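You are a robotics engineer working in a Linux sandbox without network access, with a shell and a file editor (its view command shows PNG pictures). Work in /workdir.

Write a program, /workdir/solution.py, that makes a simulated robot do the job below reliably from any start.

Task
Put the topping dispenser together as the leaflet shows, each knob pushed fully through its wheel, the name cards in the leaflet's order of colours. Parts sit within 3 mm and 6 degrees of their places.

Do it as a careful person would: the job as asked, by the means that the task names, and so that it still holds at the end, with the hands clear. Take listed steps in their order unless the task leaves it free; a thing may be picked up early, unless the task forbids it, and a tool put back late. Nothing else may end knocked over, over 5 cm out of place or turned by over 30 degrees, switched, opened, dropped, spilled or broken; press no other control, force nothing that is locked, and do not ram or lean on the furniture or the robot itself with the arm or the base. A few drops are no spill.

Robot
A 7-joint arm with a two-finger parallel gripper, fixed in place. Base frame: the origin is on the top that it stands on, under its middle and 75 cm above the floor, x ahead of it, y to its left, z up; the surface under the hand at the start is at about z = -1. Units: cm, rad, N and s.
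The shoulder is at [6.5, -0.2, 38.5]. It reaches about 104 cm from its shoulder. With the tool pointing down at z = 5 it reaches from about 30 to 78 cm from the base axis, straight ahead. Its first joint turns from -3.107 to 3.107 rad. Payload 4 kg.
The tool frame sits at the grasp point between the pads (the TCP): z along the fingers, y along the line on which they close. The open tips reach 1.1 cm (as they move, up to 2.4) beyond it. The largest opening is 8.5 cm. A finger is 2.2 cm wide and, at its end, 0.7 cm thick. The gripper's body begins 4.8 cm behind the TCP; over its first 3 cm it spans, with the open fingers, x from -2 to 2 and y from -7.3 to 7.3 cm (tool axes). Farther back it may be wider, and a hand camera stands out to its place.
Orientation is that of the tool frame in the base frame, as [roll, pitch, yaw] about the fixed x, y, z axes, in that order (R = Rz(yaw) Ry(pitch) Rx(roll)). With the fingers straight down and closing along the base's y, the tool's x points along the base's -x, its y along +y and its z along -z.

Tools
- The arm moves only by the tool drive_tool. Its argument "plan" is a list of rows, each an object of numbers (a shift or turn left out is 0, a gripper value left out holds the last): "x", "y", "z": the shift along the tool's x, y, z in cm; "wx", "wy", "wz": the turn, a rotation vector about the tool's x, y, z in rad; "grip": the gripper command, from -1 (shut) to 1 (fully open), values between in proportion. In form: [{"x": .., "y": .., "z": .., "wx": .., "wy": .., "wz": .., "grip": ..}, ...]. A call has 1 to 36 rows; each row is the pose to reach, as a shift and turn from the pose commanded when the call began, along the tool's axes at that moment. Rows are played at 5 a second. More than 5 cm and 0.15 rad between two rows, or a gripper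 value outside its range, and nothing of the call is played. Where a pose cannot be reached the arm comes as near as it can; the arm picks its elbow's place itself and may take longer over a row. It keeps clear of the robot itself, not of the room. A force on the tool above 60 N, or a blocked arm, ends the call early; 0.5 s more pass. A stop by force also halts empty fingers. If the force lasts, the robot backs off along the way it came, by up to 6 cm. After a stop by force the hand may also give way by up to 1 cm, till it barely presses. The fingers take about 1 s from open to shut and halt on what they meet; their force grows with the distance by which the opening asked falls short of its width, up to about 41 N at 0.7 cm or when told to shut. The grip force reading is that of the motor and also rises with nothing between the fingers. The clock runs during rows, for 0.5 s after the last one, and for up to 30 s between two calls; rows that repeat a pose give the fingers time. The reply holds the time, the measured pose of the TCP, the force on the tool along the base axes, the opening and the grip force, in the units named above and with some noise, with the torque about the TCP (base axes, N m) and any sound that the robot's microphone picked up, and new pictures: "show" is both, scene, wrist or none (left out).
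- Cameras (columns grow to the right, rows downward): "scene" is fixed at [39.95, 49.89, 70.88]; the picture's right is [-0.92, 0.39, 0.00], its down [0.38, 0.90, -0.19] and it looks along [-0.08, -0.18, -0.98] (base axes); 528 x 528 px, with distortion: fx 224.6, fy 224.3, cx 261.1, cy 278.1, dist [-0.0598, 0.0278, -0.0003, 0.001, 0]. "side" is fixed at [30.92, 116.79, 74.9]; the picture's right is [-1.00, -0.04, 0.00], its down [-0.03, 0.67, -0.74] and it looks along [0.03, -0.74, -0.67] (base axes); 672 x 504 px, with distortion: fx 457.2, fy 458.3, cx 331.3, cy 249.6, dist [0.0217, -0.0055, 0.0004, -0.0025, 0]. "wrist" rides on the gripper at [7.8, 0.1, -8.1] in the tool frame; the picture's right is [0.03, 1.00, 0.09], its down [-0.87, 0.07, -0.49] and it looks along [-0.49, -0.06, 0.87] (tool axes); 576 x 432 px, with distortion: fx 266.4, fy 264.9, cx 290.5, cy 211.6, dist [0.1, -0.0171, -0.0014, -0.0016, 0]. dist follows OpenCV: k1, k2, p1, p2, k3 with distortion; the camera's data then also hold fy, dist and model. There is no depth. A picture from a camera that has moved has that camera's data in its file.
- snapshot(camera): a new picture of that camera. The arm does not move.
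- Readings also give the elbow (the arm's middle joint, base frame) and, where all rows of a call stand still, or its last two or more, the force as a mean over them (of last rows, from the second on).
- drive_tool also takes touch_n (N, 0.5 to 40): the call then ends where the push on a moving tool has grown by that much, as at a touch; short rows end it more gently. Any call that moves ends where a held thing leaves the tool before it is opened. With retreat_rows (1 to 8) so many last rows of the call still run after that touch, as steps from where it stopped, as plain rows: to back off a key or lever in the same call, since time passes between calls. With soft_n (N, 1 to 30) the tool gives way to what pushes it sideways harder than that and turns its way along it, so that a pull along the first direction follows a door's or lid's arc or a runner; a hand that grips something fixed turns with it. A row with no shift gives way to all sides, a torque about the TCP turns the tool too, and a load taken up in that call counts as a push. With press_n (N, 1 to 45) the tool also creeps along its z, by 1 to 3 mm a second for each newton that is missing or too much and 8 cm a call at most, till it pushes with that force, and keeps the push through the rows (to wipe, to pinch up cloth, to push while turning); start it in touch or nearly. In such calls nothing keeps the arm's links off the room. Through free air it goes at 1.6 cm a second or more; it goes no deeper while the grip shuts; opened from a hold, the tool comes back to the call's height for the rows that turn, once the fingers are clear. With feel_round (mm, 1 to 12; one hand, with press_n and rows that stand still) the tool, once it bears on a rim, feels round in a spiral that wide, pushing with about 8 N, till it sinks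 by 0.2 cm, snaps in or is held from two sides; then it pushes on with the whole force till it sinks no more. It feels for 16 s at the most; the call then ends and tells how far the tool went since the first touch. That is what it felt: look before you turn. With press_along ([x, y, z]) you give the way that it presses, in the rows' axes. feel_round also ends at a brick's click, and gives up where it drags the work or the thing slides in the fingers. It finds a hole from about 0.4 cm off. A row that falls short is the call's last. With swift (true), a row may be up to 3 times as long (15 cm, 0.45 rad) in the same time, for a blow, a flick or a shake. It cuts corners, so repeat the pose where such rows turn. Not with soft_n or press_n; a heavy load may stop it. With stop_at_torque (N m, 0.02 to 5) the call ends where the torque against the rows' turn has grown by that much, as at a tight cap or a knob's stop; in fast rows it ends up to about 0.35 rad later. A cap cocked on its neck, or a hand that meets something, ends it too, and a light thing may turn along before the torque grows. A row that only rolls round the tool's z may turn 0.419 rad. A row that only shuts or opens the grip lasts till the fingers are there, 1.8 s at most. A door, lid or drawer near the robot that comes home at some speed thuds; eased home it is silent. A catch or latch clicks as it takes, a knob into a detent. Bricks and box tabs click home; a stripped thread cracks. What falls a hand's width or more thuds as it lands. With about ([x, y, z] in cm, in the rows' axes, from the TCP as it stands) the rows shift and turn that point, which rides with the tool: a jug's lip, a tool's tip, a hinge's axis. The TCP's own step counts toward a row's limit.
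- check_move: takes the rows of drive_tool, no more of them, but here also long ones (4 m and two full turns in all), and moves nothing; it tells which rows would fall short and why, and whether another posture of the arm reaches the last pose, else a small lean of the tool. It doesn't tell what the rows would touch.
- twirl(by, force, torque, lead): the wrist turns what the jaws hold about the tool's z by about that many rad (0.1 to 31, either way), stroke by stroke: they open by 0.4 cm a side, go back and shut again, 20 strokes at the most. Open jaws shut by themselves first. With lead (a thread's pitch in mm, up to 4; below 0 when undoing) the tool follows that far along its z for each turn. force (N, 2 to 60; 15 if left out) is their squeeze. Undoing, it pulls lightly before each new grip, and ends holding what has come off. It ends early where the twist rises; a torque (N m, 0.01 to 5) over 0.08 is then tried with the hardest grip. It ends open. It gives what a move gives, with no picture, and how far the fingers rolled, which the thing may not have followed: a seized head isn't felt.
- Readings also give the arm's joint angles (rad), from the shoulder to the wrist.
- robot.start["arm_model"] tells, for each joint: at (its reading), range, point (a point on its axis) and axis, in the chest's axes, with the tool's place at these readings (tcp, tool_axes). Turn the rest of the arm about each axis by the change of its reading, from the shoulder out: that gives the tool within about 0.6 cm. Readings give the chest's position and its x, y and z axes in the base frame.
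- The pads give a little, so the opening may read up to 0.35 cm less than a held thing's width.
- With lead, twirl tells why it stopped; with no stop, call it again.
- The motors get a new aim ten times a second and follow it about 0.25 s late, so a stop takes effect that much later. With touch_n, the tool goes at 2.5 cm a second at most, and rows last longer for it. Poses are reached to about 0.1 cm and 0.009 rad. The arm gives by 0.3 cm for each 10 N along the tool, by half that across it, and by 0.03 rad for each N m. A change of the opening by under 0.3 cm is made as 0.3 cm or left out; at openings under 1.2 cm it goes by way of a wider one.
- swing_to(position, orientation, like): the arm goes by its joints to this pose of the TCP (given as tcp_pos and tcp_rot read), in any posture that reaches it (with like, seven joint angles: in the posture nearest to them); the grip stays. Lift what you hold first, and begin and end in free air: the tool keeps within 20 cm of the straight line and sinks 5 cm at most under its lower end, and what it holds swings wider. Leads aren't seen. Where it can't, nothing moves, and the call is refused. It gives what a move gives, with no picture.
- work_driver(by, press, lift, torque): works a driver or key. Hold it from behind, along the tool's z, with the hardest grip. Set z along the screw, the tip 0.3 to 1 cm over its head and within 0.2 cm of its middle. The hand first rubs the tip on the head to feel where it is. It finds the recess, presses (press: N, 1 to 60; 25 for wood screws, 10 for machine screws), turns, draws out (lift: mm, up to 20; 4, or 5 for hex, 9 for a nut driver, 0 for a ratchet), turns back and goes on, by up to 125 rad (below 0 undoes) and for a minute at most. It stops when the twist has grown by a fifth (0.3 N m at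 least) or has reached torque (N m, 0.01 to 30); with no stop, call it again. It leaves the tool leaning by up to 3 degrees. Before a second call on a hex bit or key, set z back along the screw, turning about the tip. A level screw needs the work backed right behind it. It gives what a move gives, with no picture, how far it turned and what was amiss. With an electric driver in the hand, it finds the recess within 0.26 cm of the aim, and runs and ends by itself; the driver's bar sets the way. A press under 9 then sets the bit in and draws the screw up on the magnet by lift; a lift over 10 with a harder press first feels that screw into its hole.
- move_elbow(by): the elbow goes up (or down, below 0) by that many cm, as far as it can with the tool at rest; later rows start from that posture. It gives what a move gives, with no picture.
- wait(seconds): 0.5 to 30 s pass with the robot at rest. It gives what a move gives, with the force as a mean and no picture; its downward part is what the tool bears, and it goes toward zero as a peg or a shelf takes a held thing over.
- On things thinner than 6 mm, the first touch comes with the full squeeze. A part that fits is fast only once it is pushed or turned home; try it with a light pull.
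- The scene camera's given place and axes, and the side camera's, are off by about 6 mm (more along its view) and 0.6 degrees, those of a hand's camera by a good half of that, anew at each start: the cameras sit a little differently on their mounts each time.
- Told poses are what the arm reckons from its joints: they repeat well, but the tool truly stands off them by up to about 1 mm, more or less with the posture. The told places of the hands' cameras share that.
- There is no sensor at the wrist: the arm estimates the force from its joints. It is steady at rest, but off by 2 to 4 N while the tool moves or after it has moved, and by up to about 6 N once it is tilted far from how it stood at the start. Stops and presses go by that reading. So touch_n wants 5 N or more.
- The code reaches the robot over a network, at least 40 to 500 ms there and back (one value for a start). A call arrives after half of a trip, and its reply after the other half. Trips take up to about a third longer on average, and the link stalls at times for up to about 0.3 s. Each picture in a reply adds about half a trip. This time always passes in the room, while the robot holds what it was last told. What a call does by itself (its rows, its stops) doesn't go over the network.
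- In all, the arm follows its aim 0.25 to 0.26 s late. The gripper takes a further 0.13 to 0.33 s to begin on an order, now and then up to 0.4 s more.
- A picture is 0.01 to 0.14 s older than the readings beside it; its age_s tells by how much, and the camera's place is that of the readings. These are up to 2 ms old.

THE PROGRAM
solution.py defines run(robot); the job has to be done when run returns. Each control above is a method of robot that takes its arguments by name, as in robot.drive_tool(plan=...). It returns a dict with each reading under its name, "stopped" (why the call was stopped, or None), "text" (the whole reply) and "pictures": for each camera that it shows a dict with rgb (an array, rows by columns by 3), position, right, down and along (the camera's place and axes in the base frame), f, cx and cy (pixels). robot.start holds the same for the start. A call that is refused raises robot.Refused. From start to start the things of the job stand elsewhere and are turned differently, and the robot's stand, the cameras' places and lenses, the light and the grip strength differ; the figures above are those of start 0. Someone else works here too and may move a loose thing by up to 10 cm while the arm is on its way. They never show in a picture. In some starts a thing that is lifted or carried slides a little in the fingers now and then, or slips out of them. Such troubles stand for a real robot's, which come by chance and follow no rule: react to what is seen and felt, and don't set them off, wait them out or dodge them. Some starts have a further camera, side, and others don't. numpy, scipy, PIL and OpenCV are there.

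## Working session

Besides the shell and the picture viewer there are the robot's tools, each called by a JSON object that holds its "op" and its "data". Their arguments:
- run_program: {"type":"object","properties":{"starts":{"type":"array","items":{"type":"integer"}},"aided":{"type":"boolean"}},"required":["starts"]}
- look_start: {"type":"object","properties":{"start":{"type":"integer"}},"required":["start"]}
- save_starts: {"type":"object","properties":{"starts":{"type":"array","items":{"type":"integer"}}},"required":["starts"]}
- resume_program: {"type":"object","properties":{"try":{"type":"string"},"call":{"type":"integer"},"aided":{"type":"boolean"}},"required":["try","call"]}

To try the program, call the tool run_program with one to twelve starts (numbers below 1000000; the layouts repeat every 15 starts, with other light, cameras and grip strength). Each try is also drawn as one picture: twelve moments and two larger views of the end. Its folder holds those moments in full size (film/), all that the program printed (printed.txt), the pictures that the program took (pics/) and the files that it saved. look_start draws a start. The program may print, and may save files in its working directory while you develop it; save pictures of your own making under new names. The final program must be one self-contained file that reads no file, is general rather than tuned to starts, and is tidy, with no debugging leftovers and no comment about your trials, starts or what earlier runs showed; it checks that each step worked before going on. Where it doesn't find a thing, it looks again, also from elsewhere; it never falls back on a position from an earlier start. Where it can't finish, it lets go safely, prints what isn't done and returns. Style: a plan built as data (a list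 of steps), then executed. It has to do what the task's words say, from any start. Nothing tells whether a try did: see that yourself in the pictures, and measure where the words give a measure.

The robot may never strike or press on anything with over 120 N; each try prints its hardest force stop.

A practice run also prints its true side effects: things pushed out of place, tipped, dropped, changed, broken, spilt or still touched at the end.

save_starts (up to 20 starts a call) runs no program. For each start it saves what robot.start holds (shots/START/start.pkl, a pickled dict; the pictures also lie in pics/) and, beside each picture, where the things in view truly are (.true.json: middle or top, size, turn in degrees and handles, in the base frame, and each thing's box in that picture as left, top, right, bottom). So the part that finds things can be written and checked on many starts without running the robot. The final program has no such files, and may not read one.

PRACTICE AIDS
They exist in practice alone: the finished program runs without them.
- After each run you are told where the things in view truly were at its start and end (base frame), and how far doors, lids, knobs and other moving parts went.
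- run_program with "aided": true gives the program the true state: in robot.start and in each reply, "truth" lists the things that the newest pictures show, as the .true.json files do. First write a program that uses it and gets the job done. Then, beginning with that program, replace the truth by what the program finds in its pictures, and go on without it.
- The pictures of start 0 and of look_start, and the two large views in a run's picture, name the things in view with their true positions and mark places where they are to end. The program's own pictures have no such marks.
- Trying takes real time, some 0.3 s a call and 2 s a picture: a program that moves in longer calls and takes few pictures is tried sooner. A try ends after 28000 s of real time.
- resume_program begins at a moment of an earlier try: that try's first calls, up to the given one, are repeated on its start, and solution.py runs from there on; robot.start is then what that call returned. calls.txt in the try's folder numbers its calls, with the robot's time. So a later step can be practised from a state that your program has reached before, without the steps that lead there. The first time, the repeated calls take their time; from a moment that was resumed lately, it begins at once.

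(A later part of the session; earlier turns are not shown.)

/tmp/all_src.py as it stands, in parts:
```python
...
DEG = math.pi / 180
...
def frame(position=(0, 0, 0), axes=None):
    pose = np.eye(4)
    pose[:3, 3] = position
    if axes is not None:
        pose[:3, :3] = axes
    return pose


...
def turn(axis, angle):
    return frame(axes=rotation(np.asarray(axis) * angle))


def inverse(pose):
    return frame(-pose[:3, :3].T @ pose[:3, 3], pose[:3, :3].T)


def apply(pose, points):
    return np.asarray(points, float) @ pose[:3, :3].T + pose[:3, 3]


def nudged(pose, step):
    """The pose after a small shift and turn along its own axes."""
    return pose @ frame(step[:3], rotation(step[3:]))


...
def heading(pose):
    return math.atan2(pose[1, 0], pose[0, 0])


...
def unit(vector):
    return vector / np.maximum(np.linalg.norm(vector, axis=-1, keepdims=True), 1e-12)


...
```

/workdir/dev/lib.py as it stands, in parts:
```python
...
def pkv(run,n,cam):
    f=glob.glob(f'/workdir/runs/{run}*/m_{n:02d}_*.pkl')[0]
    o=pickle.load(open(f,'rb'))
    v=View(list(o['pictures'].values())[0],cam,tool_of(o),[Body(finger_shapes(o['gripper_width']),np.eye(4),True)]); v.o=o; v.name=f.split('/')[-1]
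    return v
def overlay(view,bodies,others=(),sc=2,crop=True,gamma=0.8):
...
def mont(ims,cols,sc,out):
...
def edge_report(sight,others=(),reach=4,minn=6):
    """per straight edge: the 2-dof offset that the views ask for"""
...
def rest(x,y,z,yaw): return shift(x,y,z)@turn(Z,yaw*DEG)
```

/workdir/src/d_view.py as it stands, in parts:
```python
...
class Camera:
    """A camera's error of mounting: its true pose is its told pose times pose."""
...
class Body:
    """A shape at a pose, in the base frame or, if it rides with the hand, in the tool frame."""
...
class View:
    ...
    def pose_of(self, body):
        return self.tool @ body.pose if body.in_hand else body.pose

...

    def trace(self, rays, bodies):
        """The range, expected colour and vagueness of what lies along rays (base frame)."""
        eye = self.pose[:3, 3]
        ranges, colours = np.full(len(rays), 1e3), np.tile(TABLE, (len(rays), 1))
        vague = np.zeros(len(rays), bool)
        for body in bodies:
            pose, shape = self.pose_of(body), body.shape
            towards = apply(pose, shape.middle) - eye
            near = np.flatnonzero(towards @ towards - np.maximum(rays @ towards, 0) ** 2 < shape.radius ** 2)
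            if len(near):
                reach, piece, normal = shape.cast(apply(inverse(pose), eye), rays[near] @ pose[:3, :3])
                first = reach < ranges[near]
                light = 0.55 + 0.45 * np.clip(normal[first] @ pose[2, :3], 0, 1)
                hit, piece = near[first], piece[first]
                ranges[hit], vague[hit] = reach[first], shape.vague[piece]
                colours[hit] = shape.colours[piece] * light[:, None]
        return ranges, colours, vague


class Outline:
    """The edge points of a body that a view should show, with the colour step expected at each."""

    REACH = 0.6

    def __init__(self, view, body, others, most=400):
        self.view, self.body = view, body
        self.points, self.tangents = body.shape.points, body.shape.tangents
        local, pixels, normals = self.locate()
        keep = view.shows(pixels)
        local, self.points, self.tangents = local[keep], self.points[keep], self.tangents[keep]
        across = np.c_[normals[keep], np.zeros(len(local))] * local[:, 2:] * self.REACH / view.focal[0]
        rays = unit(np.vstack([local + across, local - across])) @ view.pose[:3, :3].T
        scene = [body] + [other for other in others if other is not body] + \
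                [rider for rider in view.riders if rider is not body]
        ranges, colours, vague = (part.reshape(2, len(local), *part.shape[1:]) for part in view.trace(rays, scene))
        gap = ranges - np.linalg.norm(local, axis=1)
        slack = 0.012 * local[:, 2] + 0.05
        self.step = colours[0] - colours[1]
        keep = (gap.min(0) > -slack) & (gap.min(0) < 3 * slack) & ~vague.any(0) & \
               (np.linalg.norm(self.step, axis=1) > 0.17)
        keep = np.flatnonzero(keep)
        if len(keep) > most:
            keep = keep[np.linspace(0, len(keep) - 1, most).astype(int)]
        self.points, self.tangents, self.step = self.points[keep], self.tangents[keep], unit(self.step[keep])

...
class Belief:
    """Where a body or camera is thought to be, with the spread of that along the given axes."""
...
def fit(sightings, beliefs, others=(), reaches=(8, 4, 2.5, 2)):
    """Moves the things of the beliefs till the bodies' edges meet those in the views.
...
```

View /workdir/v/a.png

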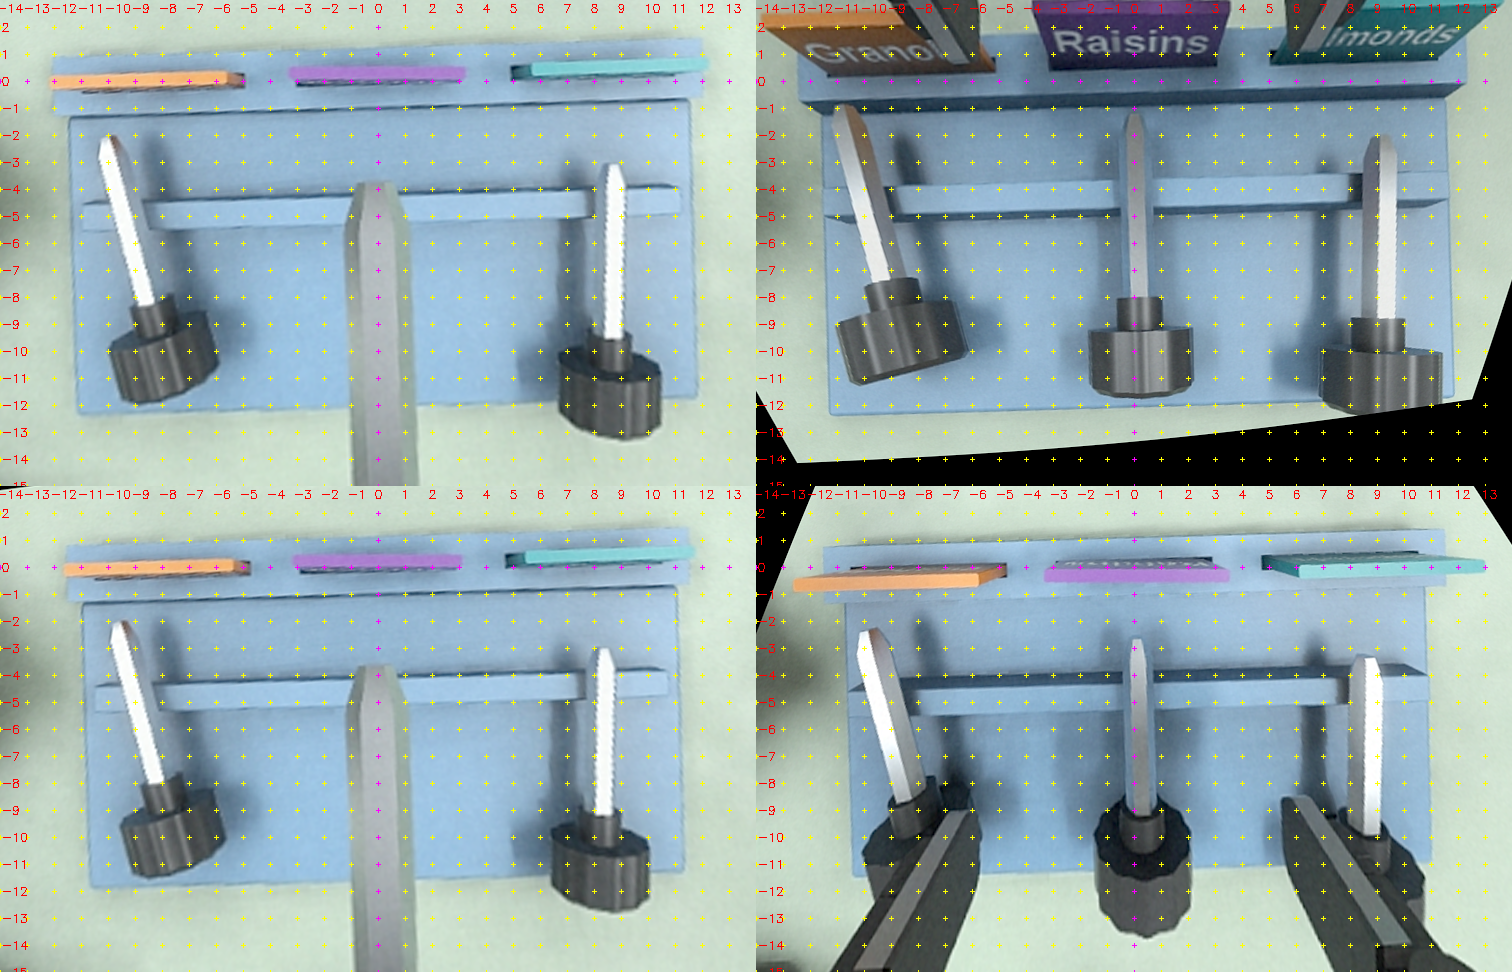

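```bash
cd /workdir; cat > src/b_shape.py <<'E'

# ----------------------------------------------------------------------------------------------
# Shapes: unions of convex pieces, each with its rough colour
# ----------------------------------------------------------------------------------------------

class Piece:
    """The convex hull of some corners. Vague pieces only hide things; clear ones only tint them."""

    def __init__(self, corners, colour=(0, 0, 0), vague=False, clear=False):
        self.corners = np.array(corners, float)
        self.colour, self.vague, self.clear = np.array(colour, float), vague, clear
        planes = ConvexHull(self.corners).equations
        self.planes = planes[np.unique(planes.round(4) + 0.0, axis=0, return_index=True)[1]]

    def edges(self):
        on_face = np.abs(self.corners @ self.planes[:, :3].T + self.planes[:, 3]) < 1e-4
        shared = on_face.astype(int) @ on_face.T
        return [(self.corners[i], self.corners[j]) for i, j in zip(*np.nonzero(np.triu(shared, 1) >= 2))]

    def placed(self, pose):
        return Piece(apply(pose, self.corners), self.colour, self.vague, self.clear)


def span(extent):
    return (-extent, extent) if np.isscalar(extent) else extent


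def box(x, y, z, *look, **kind):
    return Piece(list(itertools.product(span(x), span(y), span(z))), *look, **kind)


def loft(axis, sections, *look, **kind):
    """The hull of outlines that lie across the axis with that index, given as (outline, place) pairs."""
    return Piece([np.insert(np.array(point, float), axis, place) for outline, place in sections for point in outline],
                 *look, **kind)


def prism(outline, axis, extent, *look, **kind):
    return loft(axis, [(outline, end) for end in span(extent)], *look, **kind)


def polygon(radius, sides):
    angles = np.arange(sides) * 2 * math.pi / sides
    return radius * np.c_[np.cos(angles), np.sin(angles)]


def rounded(half_x, half_y, radius):
    return [(arc + (half_x - radius, half_y - radius)) * signs
            for signs in itertools.product((1, -1), (1, -1)) for arc in polygon(radius, 8)[:3]]


def turned(pieces, axis, count):
    return [piece.placed(turn(axis, 2 * math.pi * k / count)) for k in range(count) for piece in pieces]


def mirrored(pieces, *axes):
    for axis in axes:
        pieces = pieces + [piece.placed(frame(axes=np.eye(3) - 2 * np.outer(axis, axis))) for piece in pieces]
    return pieces


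class Shape:
    """Pieces, with points along their edges."""

    def __init__(self, pieces, spacing=1.0):
        self.pieces = pieces
        self.corners = np.vstack([piece.corners for piece in pieces])
        self.low, self.high = self.corners.min(0), self.corners.max(0)
        self.middle, self.radius = (self.low + self.high) / 2, np.linalg.norm(self.high - self.low) / 2
        self.planes = np.vstack([piece.planes for piece in pieces]).astype(np.float32)
        self.first = np.cumsum([0] + [len(piece.planes) for piece in pieces[:-1]])
        self.colours = np.array([piece.colour for piece in pieces])
        self.vague = np.array([piece.vague for piece in pieces])
        self.clear = np.array([piece.clear for piece in pieces])
        points, tangents = [np.zeros((0, 3))], [np.zeros((0, 3))]
        for a, b in (edge for piece in pieces if not piece.vague for edge in piece.edges()):
            count = int(np.linalg.norm(b - a) / spacing + 0.75)
            points.append(a + np.outer((np.arange(count) + 0.5) / max(count, 1), b - a))
            tangents.append(np.tile(unit(b - a), (count, 1)))
        points = np.vstack(points)
        keep = self.distance(points) > -0.02
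        self.points, self.tangents = points[keep], np.vstack(tangents)[keep]

    def distance(self, points):
        """A lower bound of each point's distance from the shape, below 0 inside it."""
        heights = self.planes[:, :3] @ points.astype(np.float32).T + self.planes[:, 3:]
        return np.maximum.reduceat(heights, self.first).min(0)

    def cast(self, origin, rays):
        """For each ray the range of its first solid hit, the piece and normal there, and that of a clear hit."""
        rate = self.planes[:, :3] @ rays.astype(np.float32).T + np.float32(1e-9)
        reach = -(self.planes[:, :3] @ origin + self.planes[:, 3]).astype(np.float32)[:, None] / rate
        entries = np.where(rate < 0, reach, -np.inf)
        enter = np.maximum.reduceat(entries, self.first)
        leave = np.minimum.reduceat(np.where(rate > 0, reach, np.inf), self.first)
        ranges = np.where((enter < leave) & (enter > 0), enter, np.inf)
        veil = ranges[self.clear].min(0, initial=np.inf)
        ranges[self.clear] = np.inf
        nearest = ranges.min(0)
        return nearest, ranges.argmin(0), self.planes[(entries == nearest).argmax(0), :3], veil
E
cat > src/c_parts.py <<'E'

# ----------------------------------------------------------------------------------------------
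# The things of the job. Each stands on z = 0 of its own frame, or has its axis along y.
# In the stand's frame the origin is under the middle hole and the front is towards -y.
# ----------------------------------------------------------------------------------------------

TABLE, TINT = np.array([0.66, 0.78, 0.68]), np.array([0.38, 0.49, 0.48])
BLACK, DARK, GREY = (0.07, 0.07, 0.07), (0.29, 0.29, 0.31), (0.7, 0.71, 0.75)
STEEL, WHITE, GLASS = (0.82, 0.82, 0.85), (0.9, 0.89, 0.88), (0.5, 0.59, 0.6)
RED, BLUE = (0.75, 0.2, 0.15), (0.42, 0.57, 0.75)
CARD_COLOURS = {"orange": (0.9, 0.55, 0.25), "purple": (0.6, 0.3, 0.75), "teal": (0.25, 0.65, 0.65)}

PITCH, STAND_TOP, RAIL_TOP, SLOT_Y = 10.5, 8.6, 7.85, -6.45
CHUTE_TOP, SPIGOT, AXLE_HEIGHT = 6.6, 1.6, 5.1
HOPPER_TOP, COLLAR_DEPTH, LIP = 11.5, 0.7, 0.8
KNOB_TIP, KNOB_SHOULDER, KNOB_HEAD = 4.35, -1.35, -3.38


def stand_shape():
    def strip(y, z, half_gap, colour):
        return mirrored([box((PITCH + half_gap, 17), y, z, colour), box((half_gap, PITCH - half_gap), y, z, colour)], X)

    top, rail, slot = (7.8, STAND_TOP), (6.2, RAIL_TOP), (SLOT_Y - 0.28, SLOT_Y + 0.28)
    return Shape([box(17, (-7.2, 4.6), (0, 0.4), BLACK), box(15.2, (4.2, 4.6), (0.4, 7.8), DARK)]
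                 + mirrored([box((15.2, 17), (-5.55, 4.6), (0.4, 7.8), DARK)], X)
                 + mirrored([box(17, (1.7, 4.6), top, DARK)], Y) + strip(1.7, top, 2.2, DARK)
                 + [box(17, (-7.2, slot[0]), rail, STEEL), box(17, (slot[1], -4.6), rail, STEEL),
                    box(17, slot, (6.2, 6.5), BLACK)] + strip(slot, rail, 2.95, STEEL), 0.5)


def catcher_shape():
    sides = [box(14.2, (5.3, 5.6), (0, 1.6), WHITE), box((14.55, 14.85), 4.95, (0, 1.6), WHITE)]
    return Shape([prism(rounded(14.8, 5.55, 0.8), 2, (0, 0.25), WHITE)] + mirrored(sides[:1], Y)
                 + mirrored(sides[1:], X), 0.6)


def chute_shape():
    walls = (SPIGOT, CHUTE_TOP)
    hole = prism(polygon(0.58, 12) + (0, AXLE_HEIGHT), 1, (2.79, 2.81), DARK)
    cheek = prism([(2.5, 3), (2.5, 6.3), (1.5, 6.3), (0.86, 5.4), (0.86, 3)], 1, (2.0, 2.5), GREY)
    return Shape(mirrored([box((2.5, 2.8), 2.8, walls, GREY)], X) + mirrored([cheek], X, Y)
                 + mirrored([box(2.5, (2.5, 2.8), walls, GREY), box(0.86, (2.0, 2.5), (3, 4.24), GREY), hole], Y)
                 + [box(2.5, 2.5, (SPIGOT, 2), (0.15, 0.15, 0.15)), box(2.1, 1.6, (0, SPIGOT), GREY)], 0.3)


def wheel_shape():
    return Shape([prism(polygon(0.84, 12), 1, 2.4, RED), prism(polygon(0.52, 6), 1, 2.41, BLACK)]
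                 + turned([box((0.7, 2.3), 1.9, 0.11, RED)], Y, 6), 0.3)


def knob_shape():
    shaft = [(polygon(0.5, 6), KNOB_SHOULDER), (polygon(0.5, 6), KNOB_TIP - 0.7), (polygon(0.23, 6), KNOB_TIP)]
    return Shape([prism(polygon(1.62, 24), 1, (-4.35, -2.4), (0.17, 0.17, 0.17)), loft(1, shaft, STEEL),
                  prism(polygon(0.68, 12), 1, (-2.4, KNOB_SHOULDER), (0.17, 0.17, 0.17))], 0.2)


def hopper_shape():
    body = [(rounded(3.2, 3.2, 0.3), 1.1), (rounded(4.3, 4.3, 0.6), 3.5), (rounded(4.3, 4.3, 0.6), HOPPER_TOP - 0.1)]
    wall = loft(2, [([(x * half, half - inset) for x in (-1, 1) for inset in (0, 0.2)], z)
                    for half, z in ((3.2, 1.1), (4.3, 3.5))], clear=True)
    return Shape(turned([wall, box(4.0, (4.0, 4.3), (3.5, HOPPER_TOP - 0.1), clear=True),
                         box(3.9, (4.0, 4.3), (HOPPER_TOP - 0.1, HOPPER_TOP), GLASS),
                         box(3.22, (2.9, 3.22), (0, COLLAR_DEPTH), BLACK),
                         box(3.22, (2.5, 3.22), (COLLAR_DEPTH, 1.05), BLACK)], Z, 4), 0.4)


def lid_shape():
    return Shape([prism(rounded(4.4, 4.4, 0.6), 2, (LIP, 1.3), DARK), box(3.9, 3.9, (0, LIP), DARK),
                  prism(polygon(1.2, 16), 2, (1.3, 3.3), STEEL)], 0.4)


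def card_shape(colour):
    return Shape([box(2.8, 0.2, (0, 3.4), colour)], 0.2)


def tray_shape():
    return Shape([box(11.5, (-12.2, -1), (0, 0.6), BLUE), box(11.5, 1, (0, 1.7), BLUE),
                  box(10.5, (-4.9, -4), (0.6, 1.8), BLUE)], 0.8)


def tip_reach(opening):
    """How far the fingertips stand beyond the TCP."""
    return 1.1 + math.sqrt(32.66 - (opening / 2 - 0.62) ** 2) - math.sqrt(32.66 - (4.25 - 0.62) ** 2)


def finger_shapes(opening):
    tip, half = tip_reach(opening), opening / 2
    link = [(half - 0.1, tip - 3.8), (half + 3.2, tip - 4.4), (7.3, -9), (0.3, -8)]
    return Shape(mirrored([box(1.1, (half, half + 0.65), (tip - 3.75, tip), (0.2, 0.2, 0.2)),
                           box(1.1, (half + 0.65, half + 1.35), (tip - 4, tip - 0.5), vague=True),
                           prism(link, 0, 2, vague=True)], Y) + [box(2, 4, (-11, -4.8), vague=True)], 0.25)
E
python3 - <<'E'
import re
s=open('/workdir/src/d_view.py').read()
a=s.index('    def trace(self'); b=s.index('class Outline')
s=s[:a]+'''    def trace(self, rays, bodies):
        """The range, expected colour and vagueness of what lies along rays (base frame), and if anything does."""
        eye = self.pose[:3, 3]
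        ranges, veils, colours = np.full(len(rays), 1e3), np.full(len(rays), 1e3), np.tile(TABLE, (len(rays), 1))
        vague = np.zeros(len(rays), bool)
        for body in bodies:
            pose, shape = self.pose_of(body), body.shape
            towards = apply(pose, shape.middle) - eye
            near = np.flatnonzero(towards @ towards - np.maximum(rays @ towards, 0) ** 2 < shape.radius ** 2)
            if len(near):
                reach, piece, normal, veil = shape.cast(apply(inverse(pose), eye), rays[near] @ pose[:3, :3])
                first = reach < ranges[near]
                light = 0.55 + 0.45 * np.clip(normal[first] @ pose[2, :3], 0, 1)
                hit, piece = near[first], piece[first]
                ranges[hit], vague[hit] = reach[first], shape.vague[piece]
                colours[hit] = shape.colours[piece] * light[:, None]
                veils[near] = np.minimum(veils[near], veil)
        tinted = veils < ranges
        colours[tinted] = 0.4 * colours[tinted] + 0.6 * TINT
        return ranges, colours, vague, tinted | (ranges < 1e3)


'''+s[b:]
s=s.replace("ranges, colours, vague = (part.reshape","ranges, colours, vague, _ = (part.reshape")
s=s.replace("""        keep = (gap.min(0) > -slack) & (gap.min(0) < 3 * slack) & ~vague.any(0) & \\
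               (np.linalg.norm(self.step, axis=1) > 0.17)
        keep = np.flatnonzero(keep)""","""        keep = np.flatnonzero((gap.min(0) > -slack) & ~vague.any(0) & (np.linalg.norm(self.step, axis=1) > 0.17))""")
s=s.replace("part.reshape(2, len(local), *part.shape[1:])","part.reshape(2, len(local), *part.shape[1:])")
open('/workdir/src/d_view.py','w').write(s)
E
cat > dev/m3.py <<'E'
from lib import *
cam=Camera(); cam.pose=nudged(np.eye(4),np.array([-0.207,-0.161,-0.65,0.006,0.008,0.003]))
def do(run,ns,shape,pose,others=(),rep=True,cm=(1,1,0.15),deg=(0.5,0.5,8)):
    vs=[pkv(run,n,cam) for n in ns]; b=Body(shape,pose)
    print(fit([(v,b) for v in vs],[Belief(b,cm,deg)],others,reaches=(12,8,4,2.5,2)),b.pose[:3,3],heading(b.pose)/DEG)
    if rep: edge_report([(v,b) for v in vs],others,minn=10)
    return [overlay(v,[b],others,sc=2) for v in vs]
ims=do('008',[16,17,18],hopper_shape(),rest(48.6,-19.6,-0.3,109))
ims+=do('008',[16,19,20],lid_shape(),rest(46.5,-4.9,-0.3,106))
ims+=do('008',[13,15],catcher_shape(),rest(39.7,18.6,-0.3,100))
mont(ims,3,1,'a.png')
E
cd dev; python3 m3.py
```

```text
(0.5603093185061913, 1200) [ 48.535 -19.488  -0.432] 109.70343386588263
[0. 0. 1.] [ 4.  -4.3  0. ] n 17 -> [ 4.06 -4.41 -0.01] sd [0.45 0.23 0.5 ]
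[0. 0. 1.] [4.  4.3 0. ] n 16 -> [3.91 4.14 0.02] sd [0.46 0.2  0.5 ]
[0. 1. 0.] [-4.3  0.  11.4] n 36 -> [-4.29 -0.06 11.41] sd [0.16 0.5  0.47]
[0. 1. 0.] [-4.3  0.  11.5] n 29 -> [-4.22 -0.06 11.62] sd [0.03 0.5  0.04]
[0. 1. 0.] [-4.   0.  11.4] n 19 -> [-3.85 -0.02 11.43] sd [0.06 0.49 0.05]
[0. 1. 0.] [-3.22  0.    1.05] n 53 -> [-3.35 -0.02  0.79] sd [0.03 0.5  0.07]
[0. 1. 0.] [-3.2  0.   1.1] n 47 -> [-3.34 -0.02  0.79] sd [0.04 0.5  0.08]
[0. 1. 0.] [-3.   0.   1.1] n 28 -> [-2.9  -0.    1.08] sd [0.08 0.5  0.49]
[0. 1. 0.] [-2.9  0.   0. ] n 12 -> [-2.73  0.   -0.13] sd [0.3 0.5 0.4]
[0. 1. 0.] [-2.5  0.   0.7] n 20 -> [-2.44 -0.01  0.7 ] sd [0.07 0.5  0.5 ]
[0. 1. 0.] [-2.5   0.    1.05] n 24 -> [-2.41 -0.01  1.04] sd [0.07 0.5  0.5 ]
[0. 1. 0.] [2.5  0.   1.05] n 31 -> [2.38 0.02 1.12] sd [0.03 0.5  0.08]
[0. 1. 0.] [3.  0.  1.1] n 29 -> [ 3.22 -0.06  1.1 ] sd [0.04 0.5  0.5 ]
[0. 1. 0.] [3.2 0.  1.1] n 54 -> [ 3.2  -0.06  1.2 ] sd [0.01 0.49 0.05]
[0. 1. 0.] [3.22 0.   0.  ] n 18 -> [3.07 0.01 0.07] sd [0.21 0.5  0.45]
[0. 1. 0.] [3.22 0.   1.05] n 60 -> [ 3.21 -0.07  1.2 ] sd [0.01 0.49 0.05]
[0. 1. 0.] [ 4.3  0.  11.4] n 96 -> [ 4.31  0.06 11.38] sd [0.01 0.35 0.04]
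[0. 1. 0.] [ 4.3  0.  11.5] n 60 -> [ 4.29 -0.01 11.47] sd [0.01 0.4  0.02]
[ 0.38 -0.38  0.84] [ 1.9  -1.9  -1.74] n 14 -> [ 1.94 -1.9  -1.76] sd [0.22 0.5  0.45]
[0.38 0.38 0.84] [ 1.9   1.9  -1.74] n 12 -> [ 1.85  1.9  -1.71] sd [0.22 0.5  0.45]
[1. 0. 0.] [ 0.  -4.3 11.4] n 17 -> [ 0.   -4.28 11.39] sd [0.5  0.15 0.48]
[1. 0. 0.] [ 0.  -4.3 11.5] n 33 -> [ 0.16 -4.07 12.21] sd [0.49 0.08 0.2 ]
[1. 0. 0.] [ 0.  -4.  11.4] n 23 -> [ 0.02 -4.01 11.46] sd [0.5  0.19 0.45]
[1. 0. 0.] [ 0.   -3.22  1.05] n 56 -> [ 0.02 -3.24  1.2 ] sd [0.5  0.06 0.4 ]
[1. 0. 0.] [ 0.  -3.2  1.1] n 50 -> [ 0.02 -3.24  1.24] sd [0.5  0.06 0.41]
[1. 0. 0.] [ 0.  -3.   1.1] n 26 -> [ 0.01 -2.92  1.03] sd [0.5  0.07 0.49]
[1. 0. 0.] [ 0.   -2.5   1.05] n 32 -> [ 0.   -2.41  1.23] sd [0.5  0.06 0.46]
[1. 0. 0.] [0.  2.5 0.7] n 16 -> [0.01 2.46 0.74] sd [0.5  0.06 0.5 ]
[1. 0. 0.] [0.   2.5  1.05] n 35 -> [0.04 2.42 1.23] sd [0.5  0.05 0.49]
[1. 0. 0.] [0.  3.  1.1] n 31 -> [-0.02  2.97  1.05] sd [0.5  0.06 0.49]
[1. 0. 0.] [0.  3.2 1.1] n 52 -> [0.02 3.26 1.09] sd [0.5  0.05 0.42]
[1. 0. 0.] [0.   3.22 1.05] n 59 -> [0.02 3.27 1.04] sd [0.5  0.05 0.42]
[1. 0. 0.] [ 0.   4.  11.4] n 35 -> [ 0.03  4.18 11.36] sd [0.49 0.09 0.26]
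[1. 0. 0.] [ 0.   4.  11.5] n 12 -> [ 0.01  3.84 11.42] sd [0.5  0.17 0.47]
[1. 0. 0.] [ 0.   4.3 11.4] n 80 -> [ 0.27  4.15 11.99] sd [0.47 0.09 0.34]
[1. 0. 0.] [ 0.   4.3 11.5] n 49 -> [ 0.17  4.14 12.05] sd [0.48 0.06 0.23]
(0.7606518818279547, 378) [46.502 -4.907 -0.279] 106.3992225092053
[0. 1. 0.] [-4.4  0.   0.8] n 19 -> [-4.37  0.    0.81] sd [0.18 0.5  0.47]
[0. 1. 0.] [-4.4  0.   1.3] n 57 -> [-4.27  0.35  1.6 ] sd [0.01 0.48 0.03]
[0. 1. 0.] [4.4 0.  1.3] n 57 -> [4.41 0.14 1.27] sd [0.02 0.38 0.06]
[1. 0. 0.] [ 0.  -4.4  1.3] n 56 -> [ 0.14 -4.41  1.29] sd [0.31 0.01 0.02]
[1. 0. 0.] [ 0.  -3.9  0. ] n 20 -> [-0.01 -3.96 -0.04] sd [0.5  0.33 0.37]
[1. 0. 0.] [0.  4.4 1.3] n 50 -> [0.02 4.41 1.31] sd [0.47 0.02 0.03]
(0.8578577856886088, 576) [39.699 18.624 -0.098] 100.125103327933
[0. 1. 0.] [-14.85   0.     1.6 ] n 17 -> [-14.84  -0.     1.6 ] sd [0.25 0.49 0.43]
[0. 1. 0.] [-14.55   0.     1.6 ] n 17 -> [-14.58   0.     1.61] sd [0.25 0.49 0.43]
[0. 1. 0.] [14.55  0.    1.6 ] n 18 -> [14.6   0.01  1.57] sd [0.03 0.49 0.06]
[0. 1. 0.] [14.85  0.    0.  ] n 14 -> [14.9  -0.01 -0.  ] sd [0.13 0.48 0.48]
[0. 1. 0.] [14.85  0.    1.6 ] n 34 -> [14.83  0.08  1.55] sd [0.01 0.45 0.03]
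[1. 0. 0.] [ 0.  -5.6  1.6] n 74 -> [ 0.01 -5.54  1.7 ] sd [0.35 0.02 0.05]
[1. 0. 0.] [ 0.  -5.3  0. ] n 48 -> [ 0.08 -5.29  0.01] sd [0.41 0.08 0.49]
[1. 0. 0.] [ 0.  -5.3  1.6] n 75 -> [-0.06 -5.3   1.74] sd [0.36 0.02 0.05]
[1. 0. 0.] [0.  5.3 0. ] n 48 -> [0.01 5.33 0.01] sd [0.49 0.1  0.49]
[1. 0. 0.] [0.  5.3 1.6] n 85 -> [-0.01  5.33  1.55] sd [0.47 0.04 0.1 ]
[1. 0. 0.] [0.  5.6 1.6] n 85 -> [-0.09  5.62  1.4 ] sd [0.47 0.04 0.09]
```

View /workdir/v/a.png

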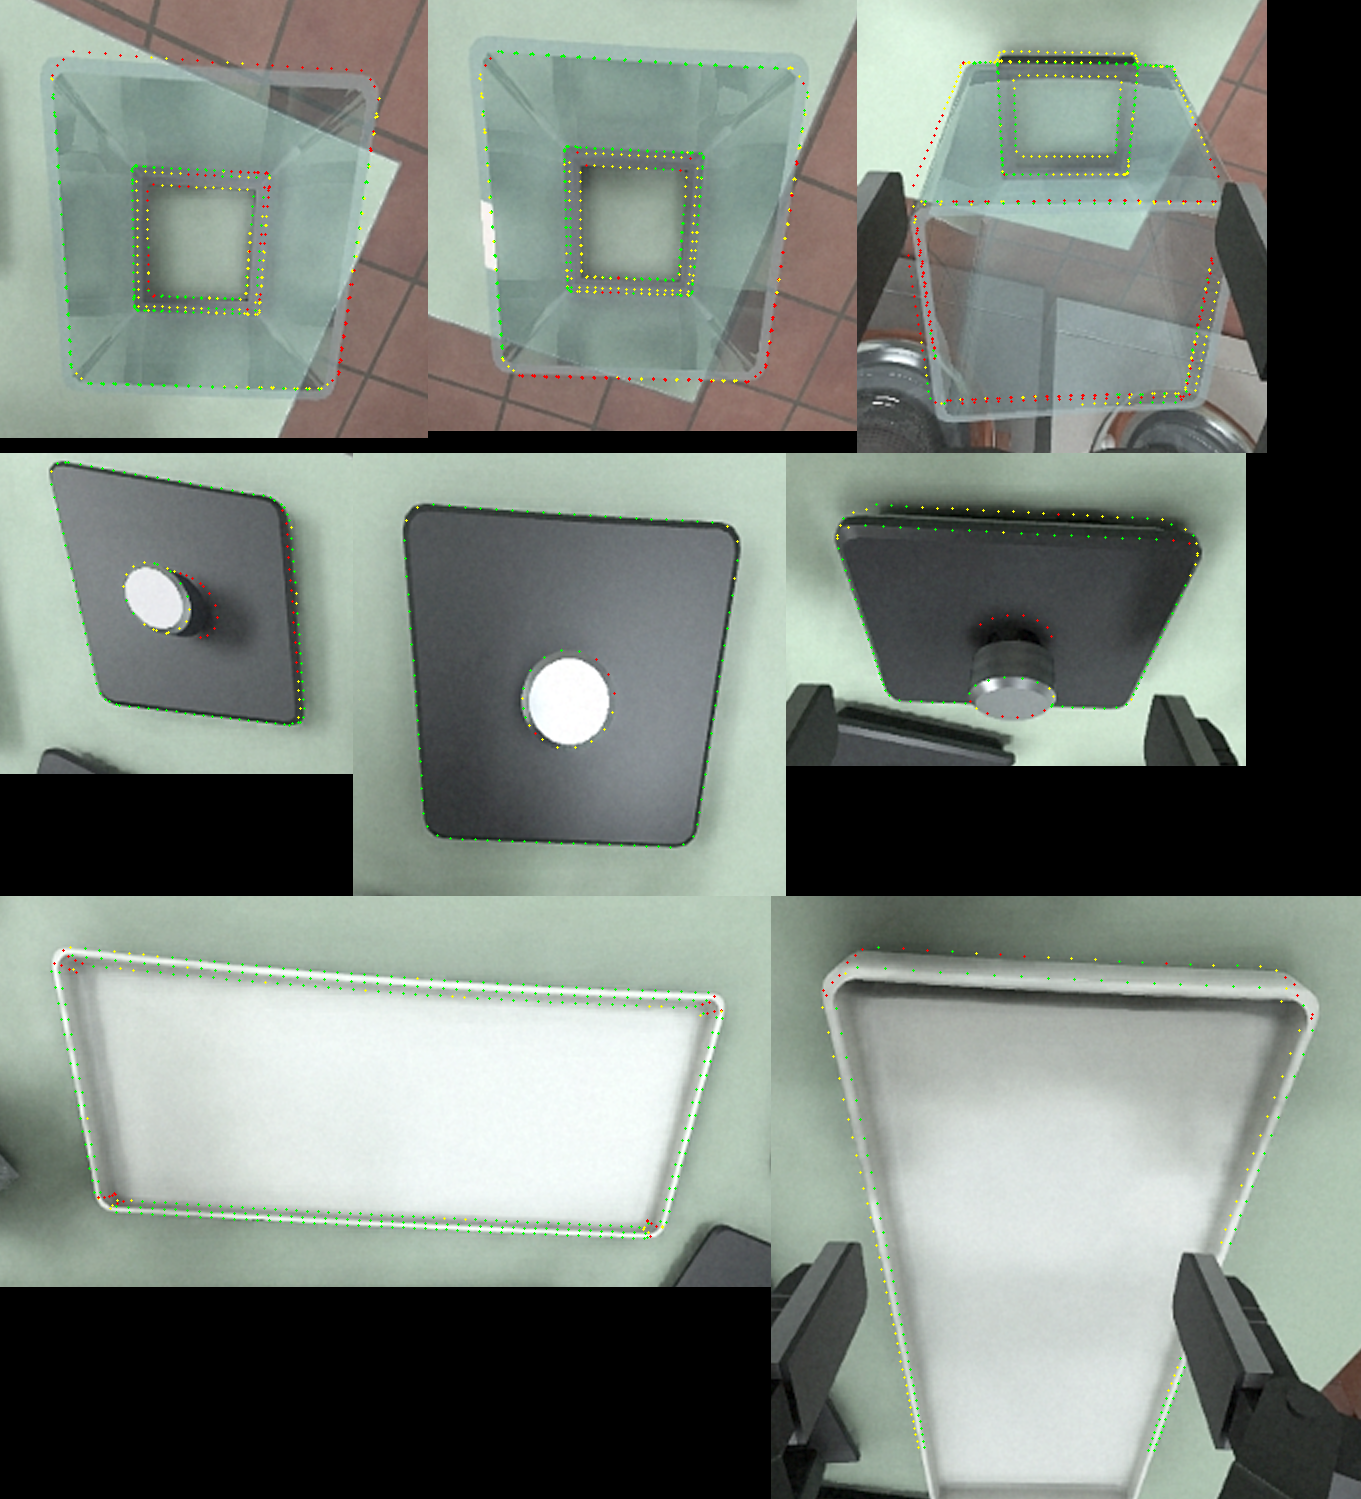

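```bash
cd /workdir; python3 - <<'E'
s=open('src/c_parts.py').read()
a=s.index('def hopper_shape'); b=s.index('def card_shape')
s=s[:a]+'''def hopper_shape():
    funnel = [([(-3.23, 3.23), (3.23, 3.23), (2.4, 2.4), (-2.4, 2.4)], 1.15),
              ([(-4.3, 4.3), (4.3, 4.3), (4, 4), (-4, 4)], 3.5)]
    return Shape(turned([loft(2, funnel, clear=True), box(4.0, (4.0, 4.3), (3.5, HOPPER_TOP - 0.03), clear=True),
                         box(3.9, (4.0, 4.3), (HOPPER_TOP - 0.02, HOPPER_TOP), GLASS),
                         box(3.23, (2.9, 3.23), (0, COLLAR_DEPTH), BLACK),
                         box(3.23, (2.4, 3.23), (COLLAR_DEPTH, 1.14), BLACK)], Z, 4), 0.4)


def lid_shape():
    return Shape([prism(rounded(4.4, 4.4, 0.6), 2, (LIP, 1.3), DARK), box(3.9, 3.9, (0, LIP), DARK),
                  prism(polygon(1.2, 12), 2, (1.3, 3.1), DARK), prism(polygon(1.08, 12), 2, (3.1, 3.3), STEEL)], 0.4)


'''+s[b:]
s=s.replace("(0.5, 0.59, 0.6)","(0.56, 0.65, 0.7)")
open('src/c_parts.py','w').write(s)
s=open('src/d_view.py').read()
s=s.replace("> 0.17))","> 0.15))")
open('src/d_view.py','w').write(s)
s=open('dev/m3.py').read()
s=s[:s.index('ims=do')]+'''ims=do('008',[16,17,18],hopper_shape(),rest(48.6,-19.6,-0.3,109),rep=False)
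ims+=do('008',[1,2,3],wheel_shape(),rest(14.1,54.2,1.77,97),deg=(0.5,2,8))
tray=Body(tray_shape(),rest(26.1,57.7,-0.3,98))
ims+=do('008',[4,5],knob_shape(),rest(32.7,58.6,1.95,98),[tray],deg=(2,0.5,8))
ims+=do('007',[21,22,23,24,25,28],chute_shape(),rest(46.3,44.1,-0.3,90.6),rep=False)
mont(ims,5,1,'a.png')
'''
open('dev/m3.py','w').write(s)
E
cd dev; python3 m3.py
```

```text
(0.6546237517574339, 1200) [ 48.561 -19.516  -0.09 ] 109.5452956326007
(0.7700597675667038, 372) [14.05  54.183  1.927] 96.93285131877904
[-0.5   0.    0.87] [ 0.1  -1.9   0.06] n 13 -> [ 0.03 -1.87  0.1 ] sd [0.24 0.01 0.42]
[-0.5   0.    0.87] [0.1  1.9  0.06] n 13 -> [0.11 1.85 0.06] sd [0.25 0.03 0.43]
[0. 1. 0.] [-2.3   0.    0.11] n 39 -> [-2.25 -0.1   0.31] sd [0.09 0.49 0.38]
[0. 1. 0.] [-1.25  0.    1.94] n 12 -> [-1.24 -0.01  1.95] sd [0.08 0.5  0.47]
[0. 1. 0.] [1.25 0.   1.94] n 12 -> [1.23 0.02 2.05] sd [0.05 0.49 0.43]
[0. 1. 0.] [2.3  0.   0.11] n 39 -> [2.27 0.14 0.22] sd [0.05 0.46 0.3 ]
[0.5  0.   0.87] [-0.1  -1.9   0.06] n 15 -> [-0.04 -1.85  0.06] sd [0.25 0.02 0.43]
[0.5  0.   0.87] [-0.1   1.9   0.06] n 11 -> [-0.12  1.8   0.08] sd [0.25 0.02 0.43]
[1. 0. 0.] [ 0.   -1.9  -0.11] n 10 -> [-0.   -1.86 -0.08] sd [0.5  0.33 0.37]
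[1. 0. 0.] [ 0.   -1.9   0.11] n 24 -> [-0.04 -1.85  0.08] sd [0.47 0.01 0.03]
[1. 0. 0.] [0.   1.9  0.11] n 18 -> [0.08 1.83 0.15] sd [0.49 0.02 0.04]
(0.6608985672435828, 392) [32.617 58.552  2.139] 97.7756758182882
[0. 1. 0.] [-1.56  0.    0.42] n 20 -> [-1.58 -0.01  0.36] sd [0.06 0.5  0.46]
[0. 1. 0.] [-0.5  0.   0. ] n 42 -> [-0.52 -0.    0.18] sd [0.02 0.5  0.42]
[0. 1. 0.] [-0.25  0.    0.43] n 45 -> [-0.27 -0.01  0.76] sd [0.01 0.5  0.38]
[0. 1. 0.] [0.25 0.   0.43] n 41 -> [ 0.25 -0.02  0.73] sd [0.01 0.5  0.39]
[0. 1. 0.] [0.5 0.  0. ] n 30 -> [ 0.52 -0.    0.12] sd [0.03 0.5  0.46]
[0. 1. 0.] [1.56 0.   0.42] n 20 -> [1.62 0.04 0.26] sd [0.06 0.5  0.44]
(0.7744883000559004, 1499) [46.335 44.049 -0.036] 90.61020996068396
```

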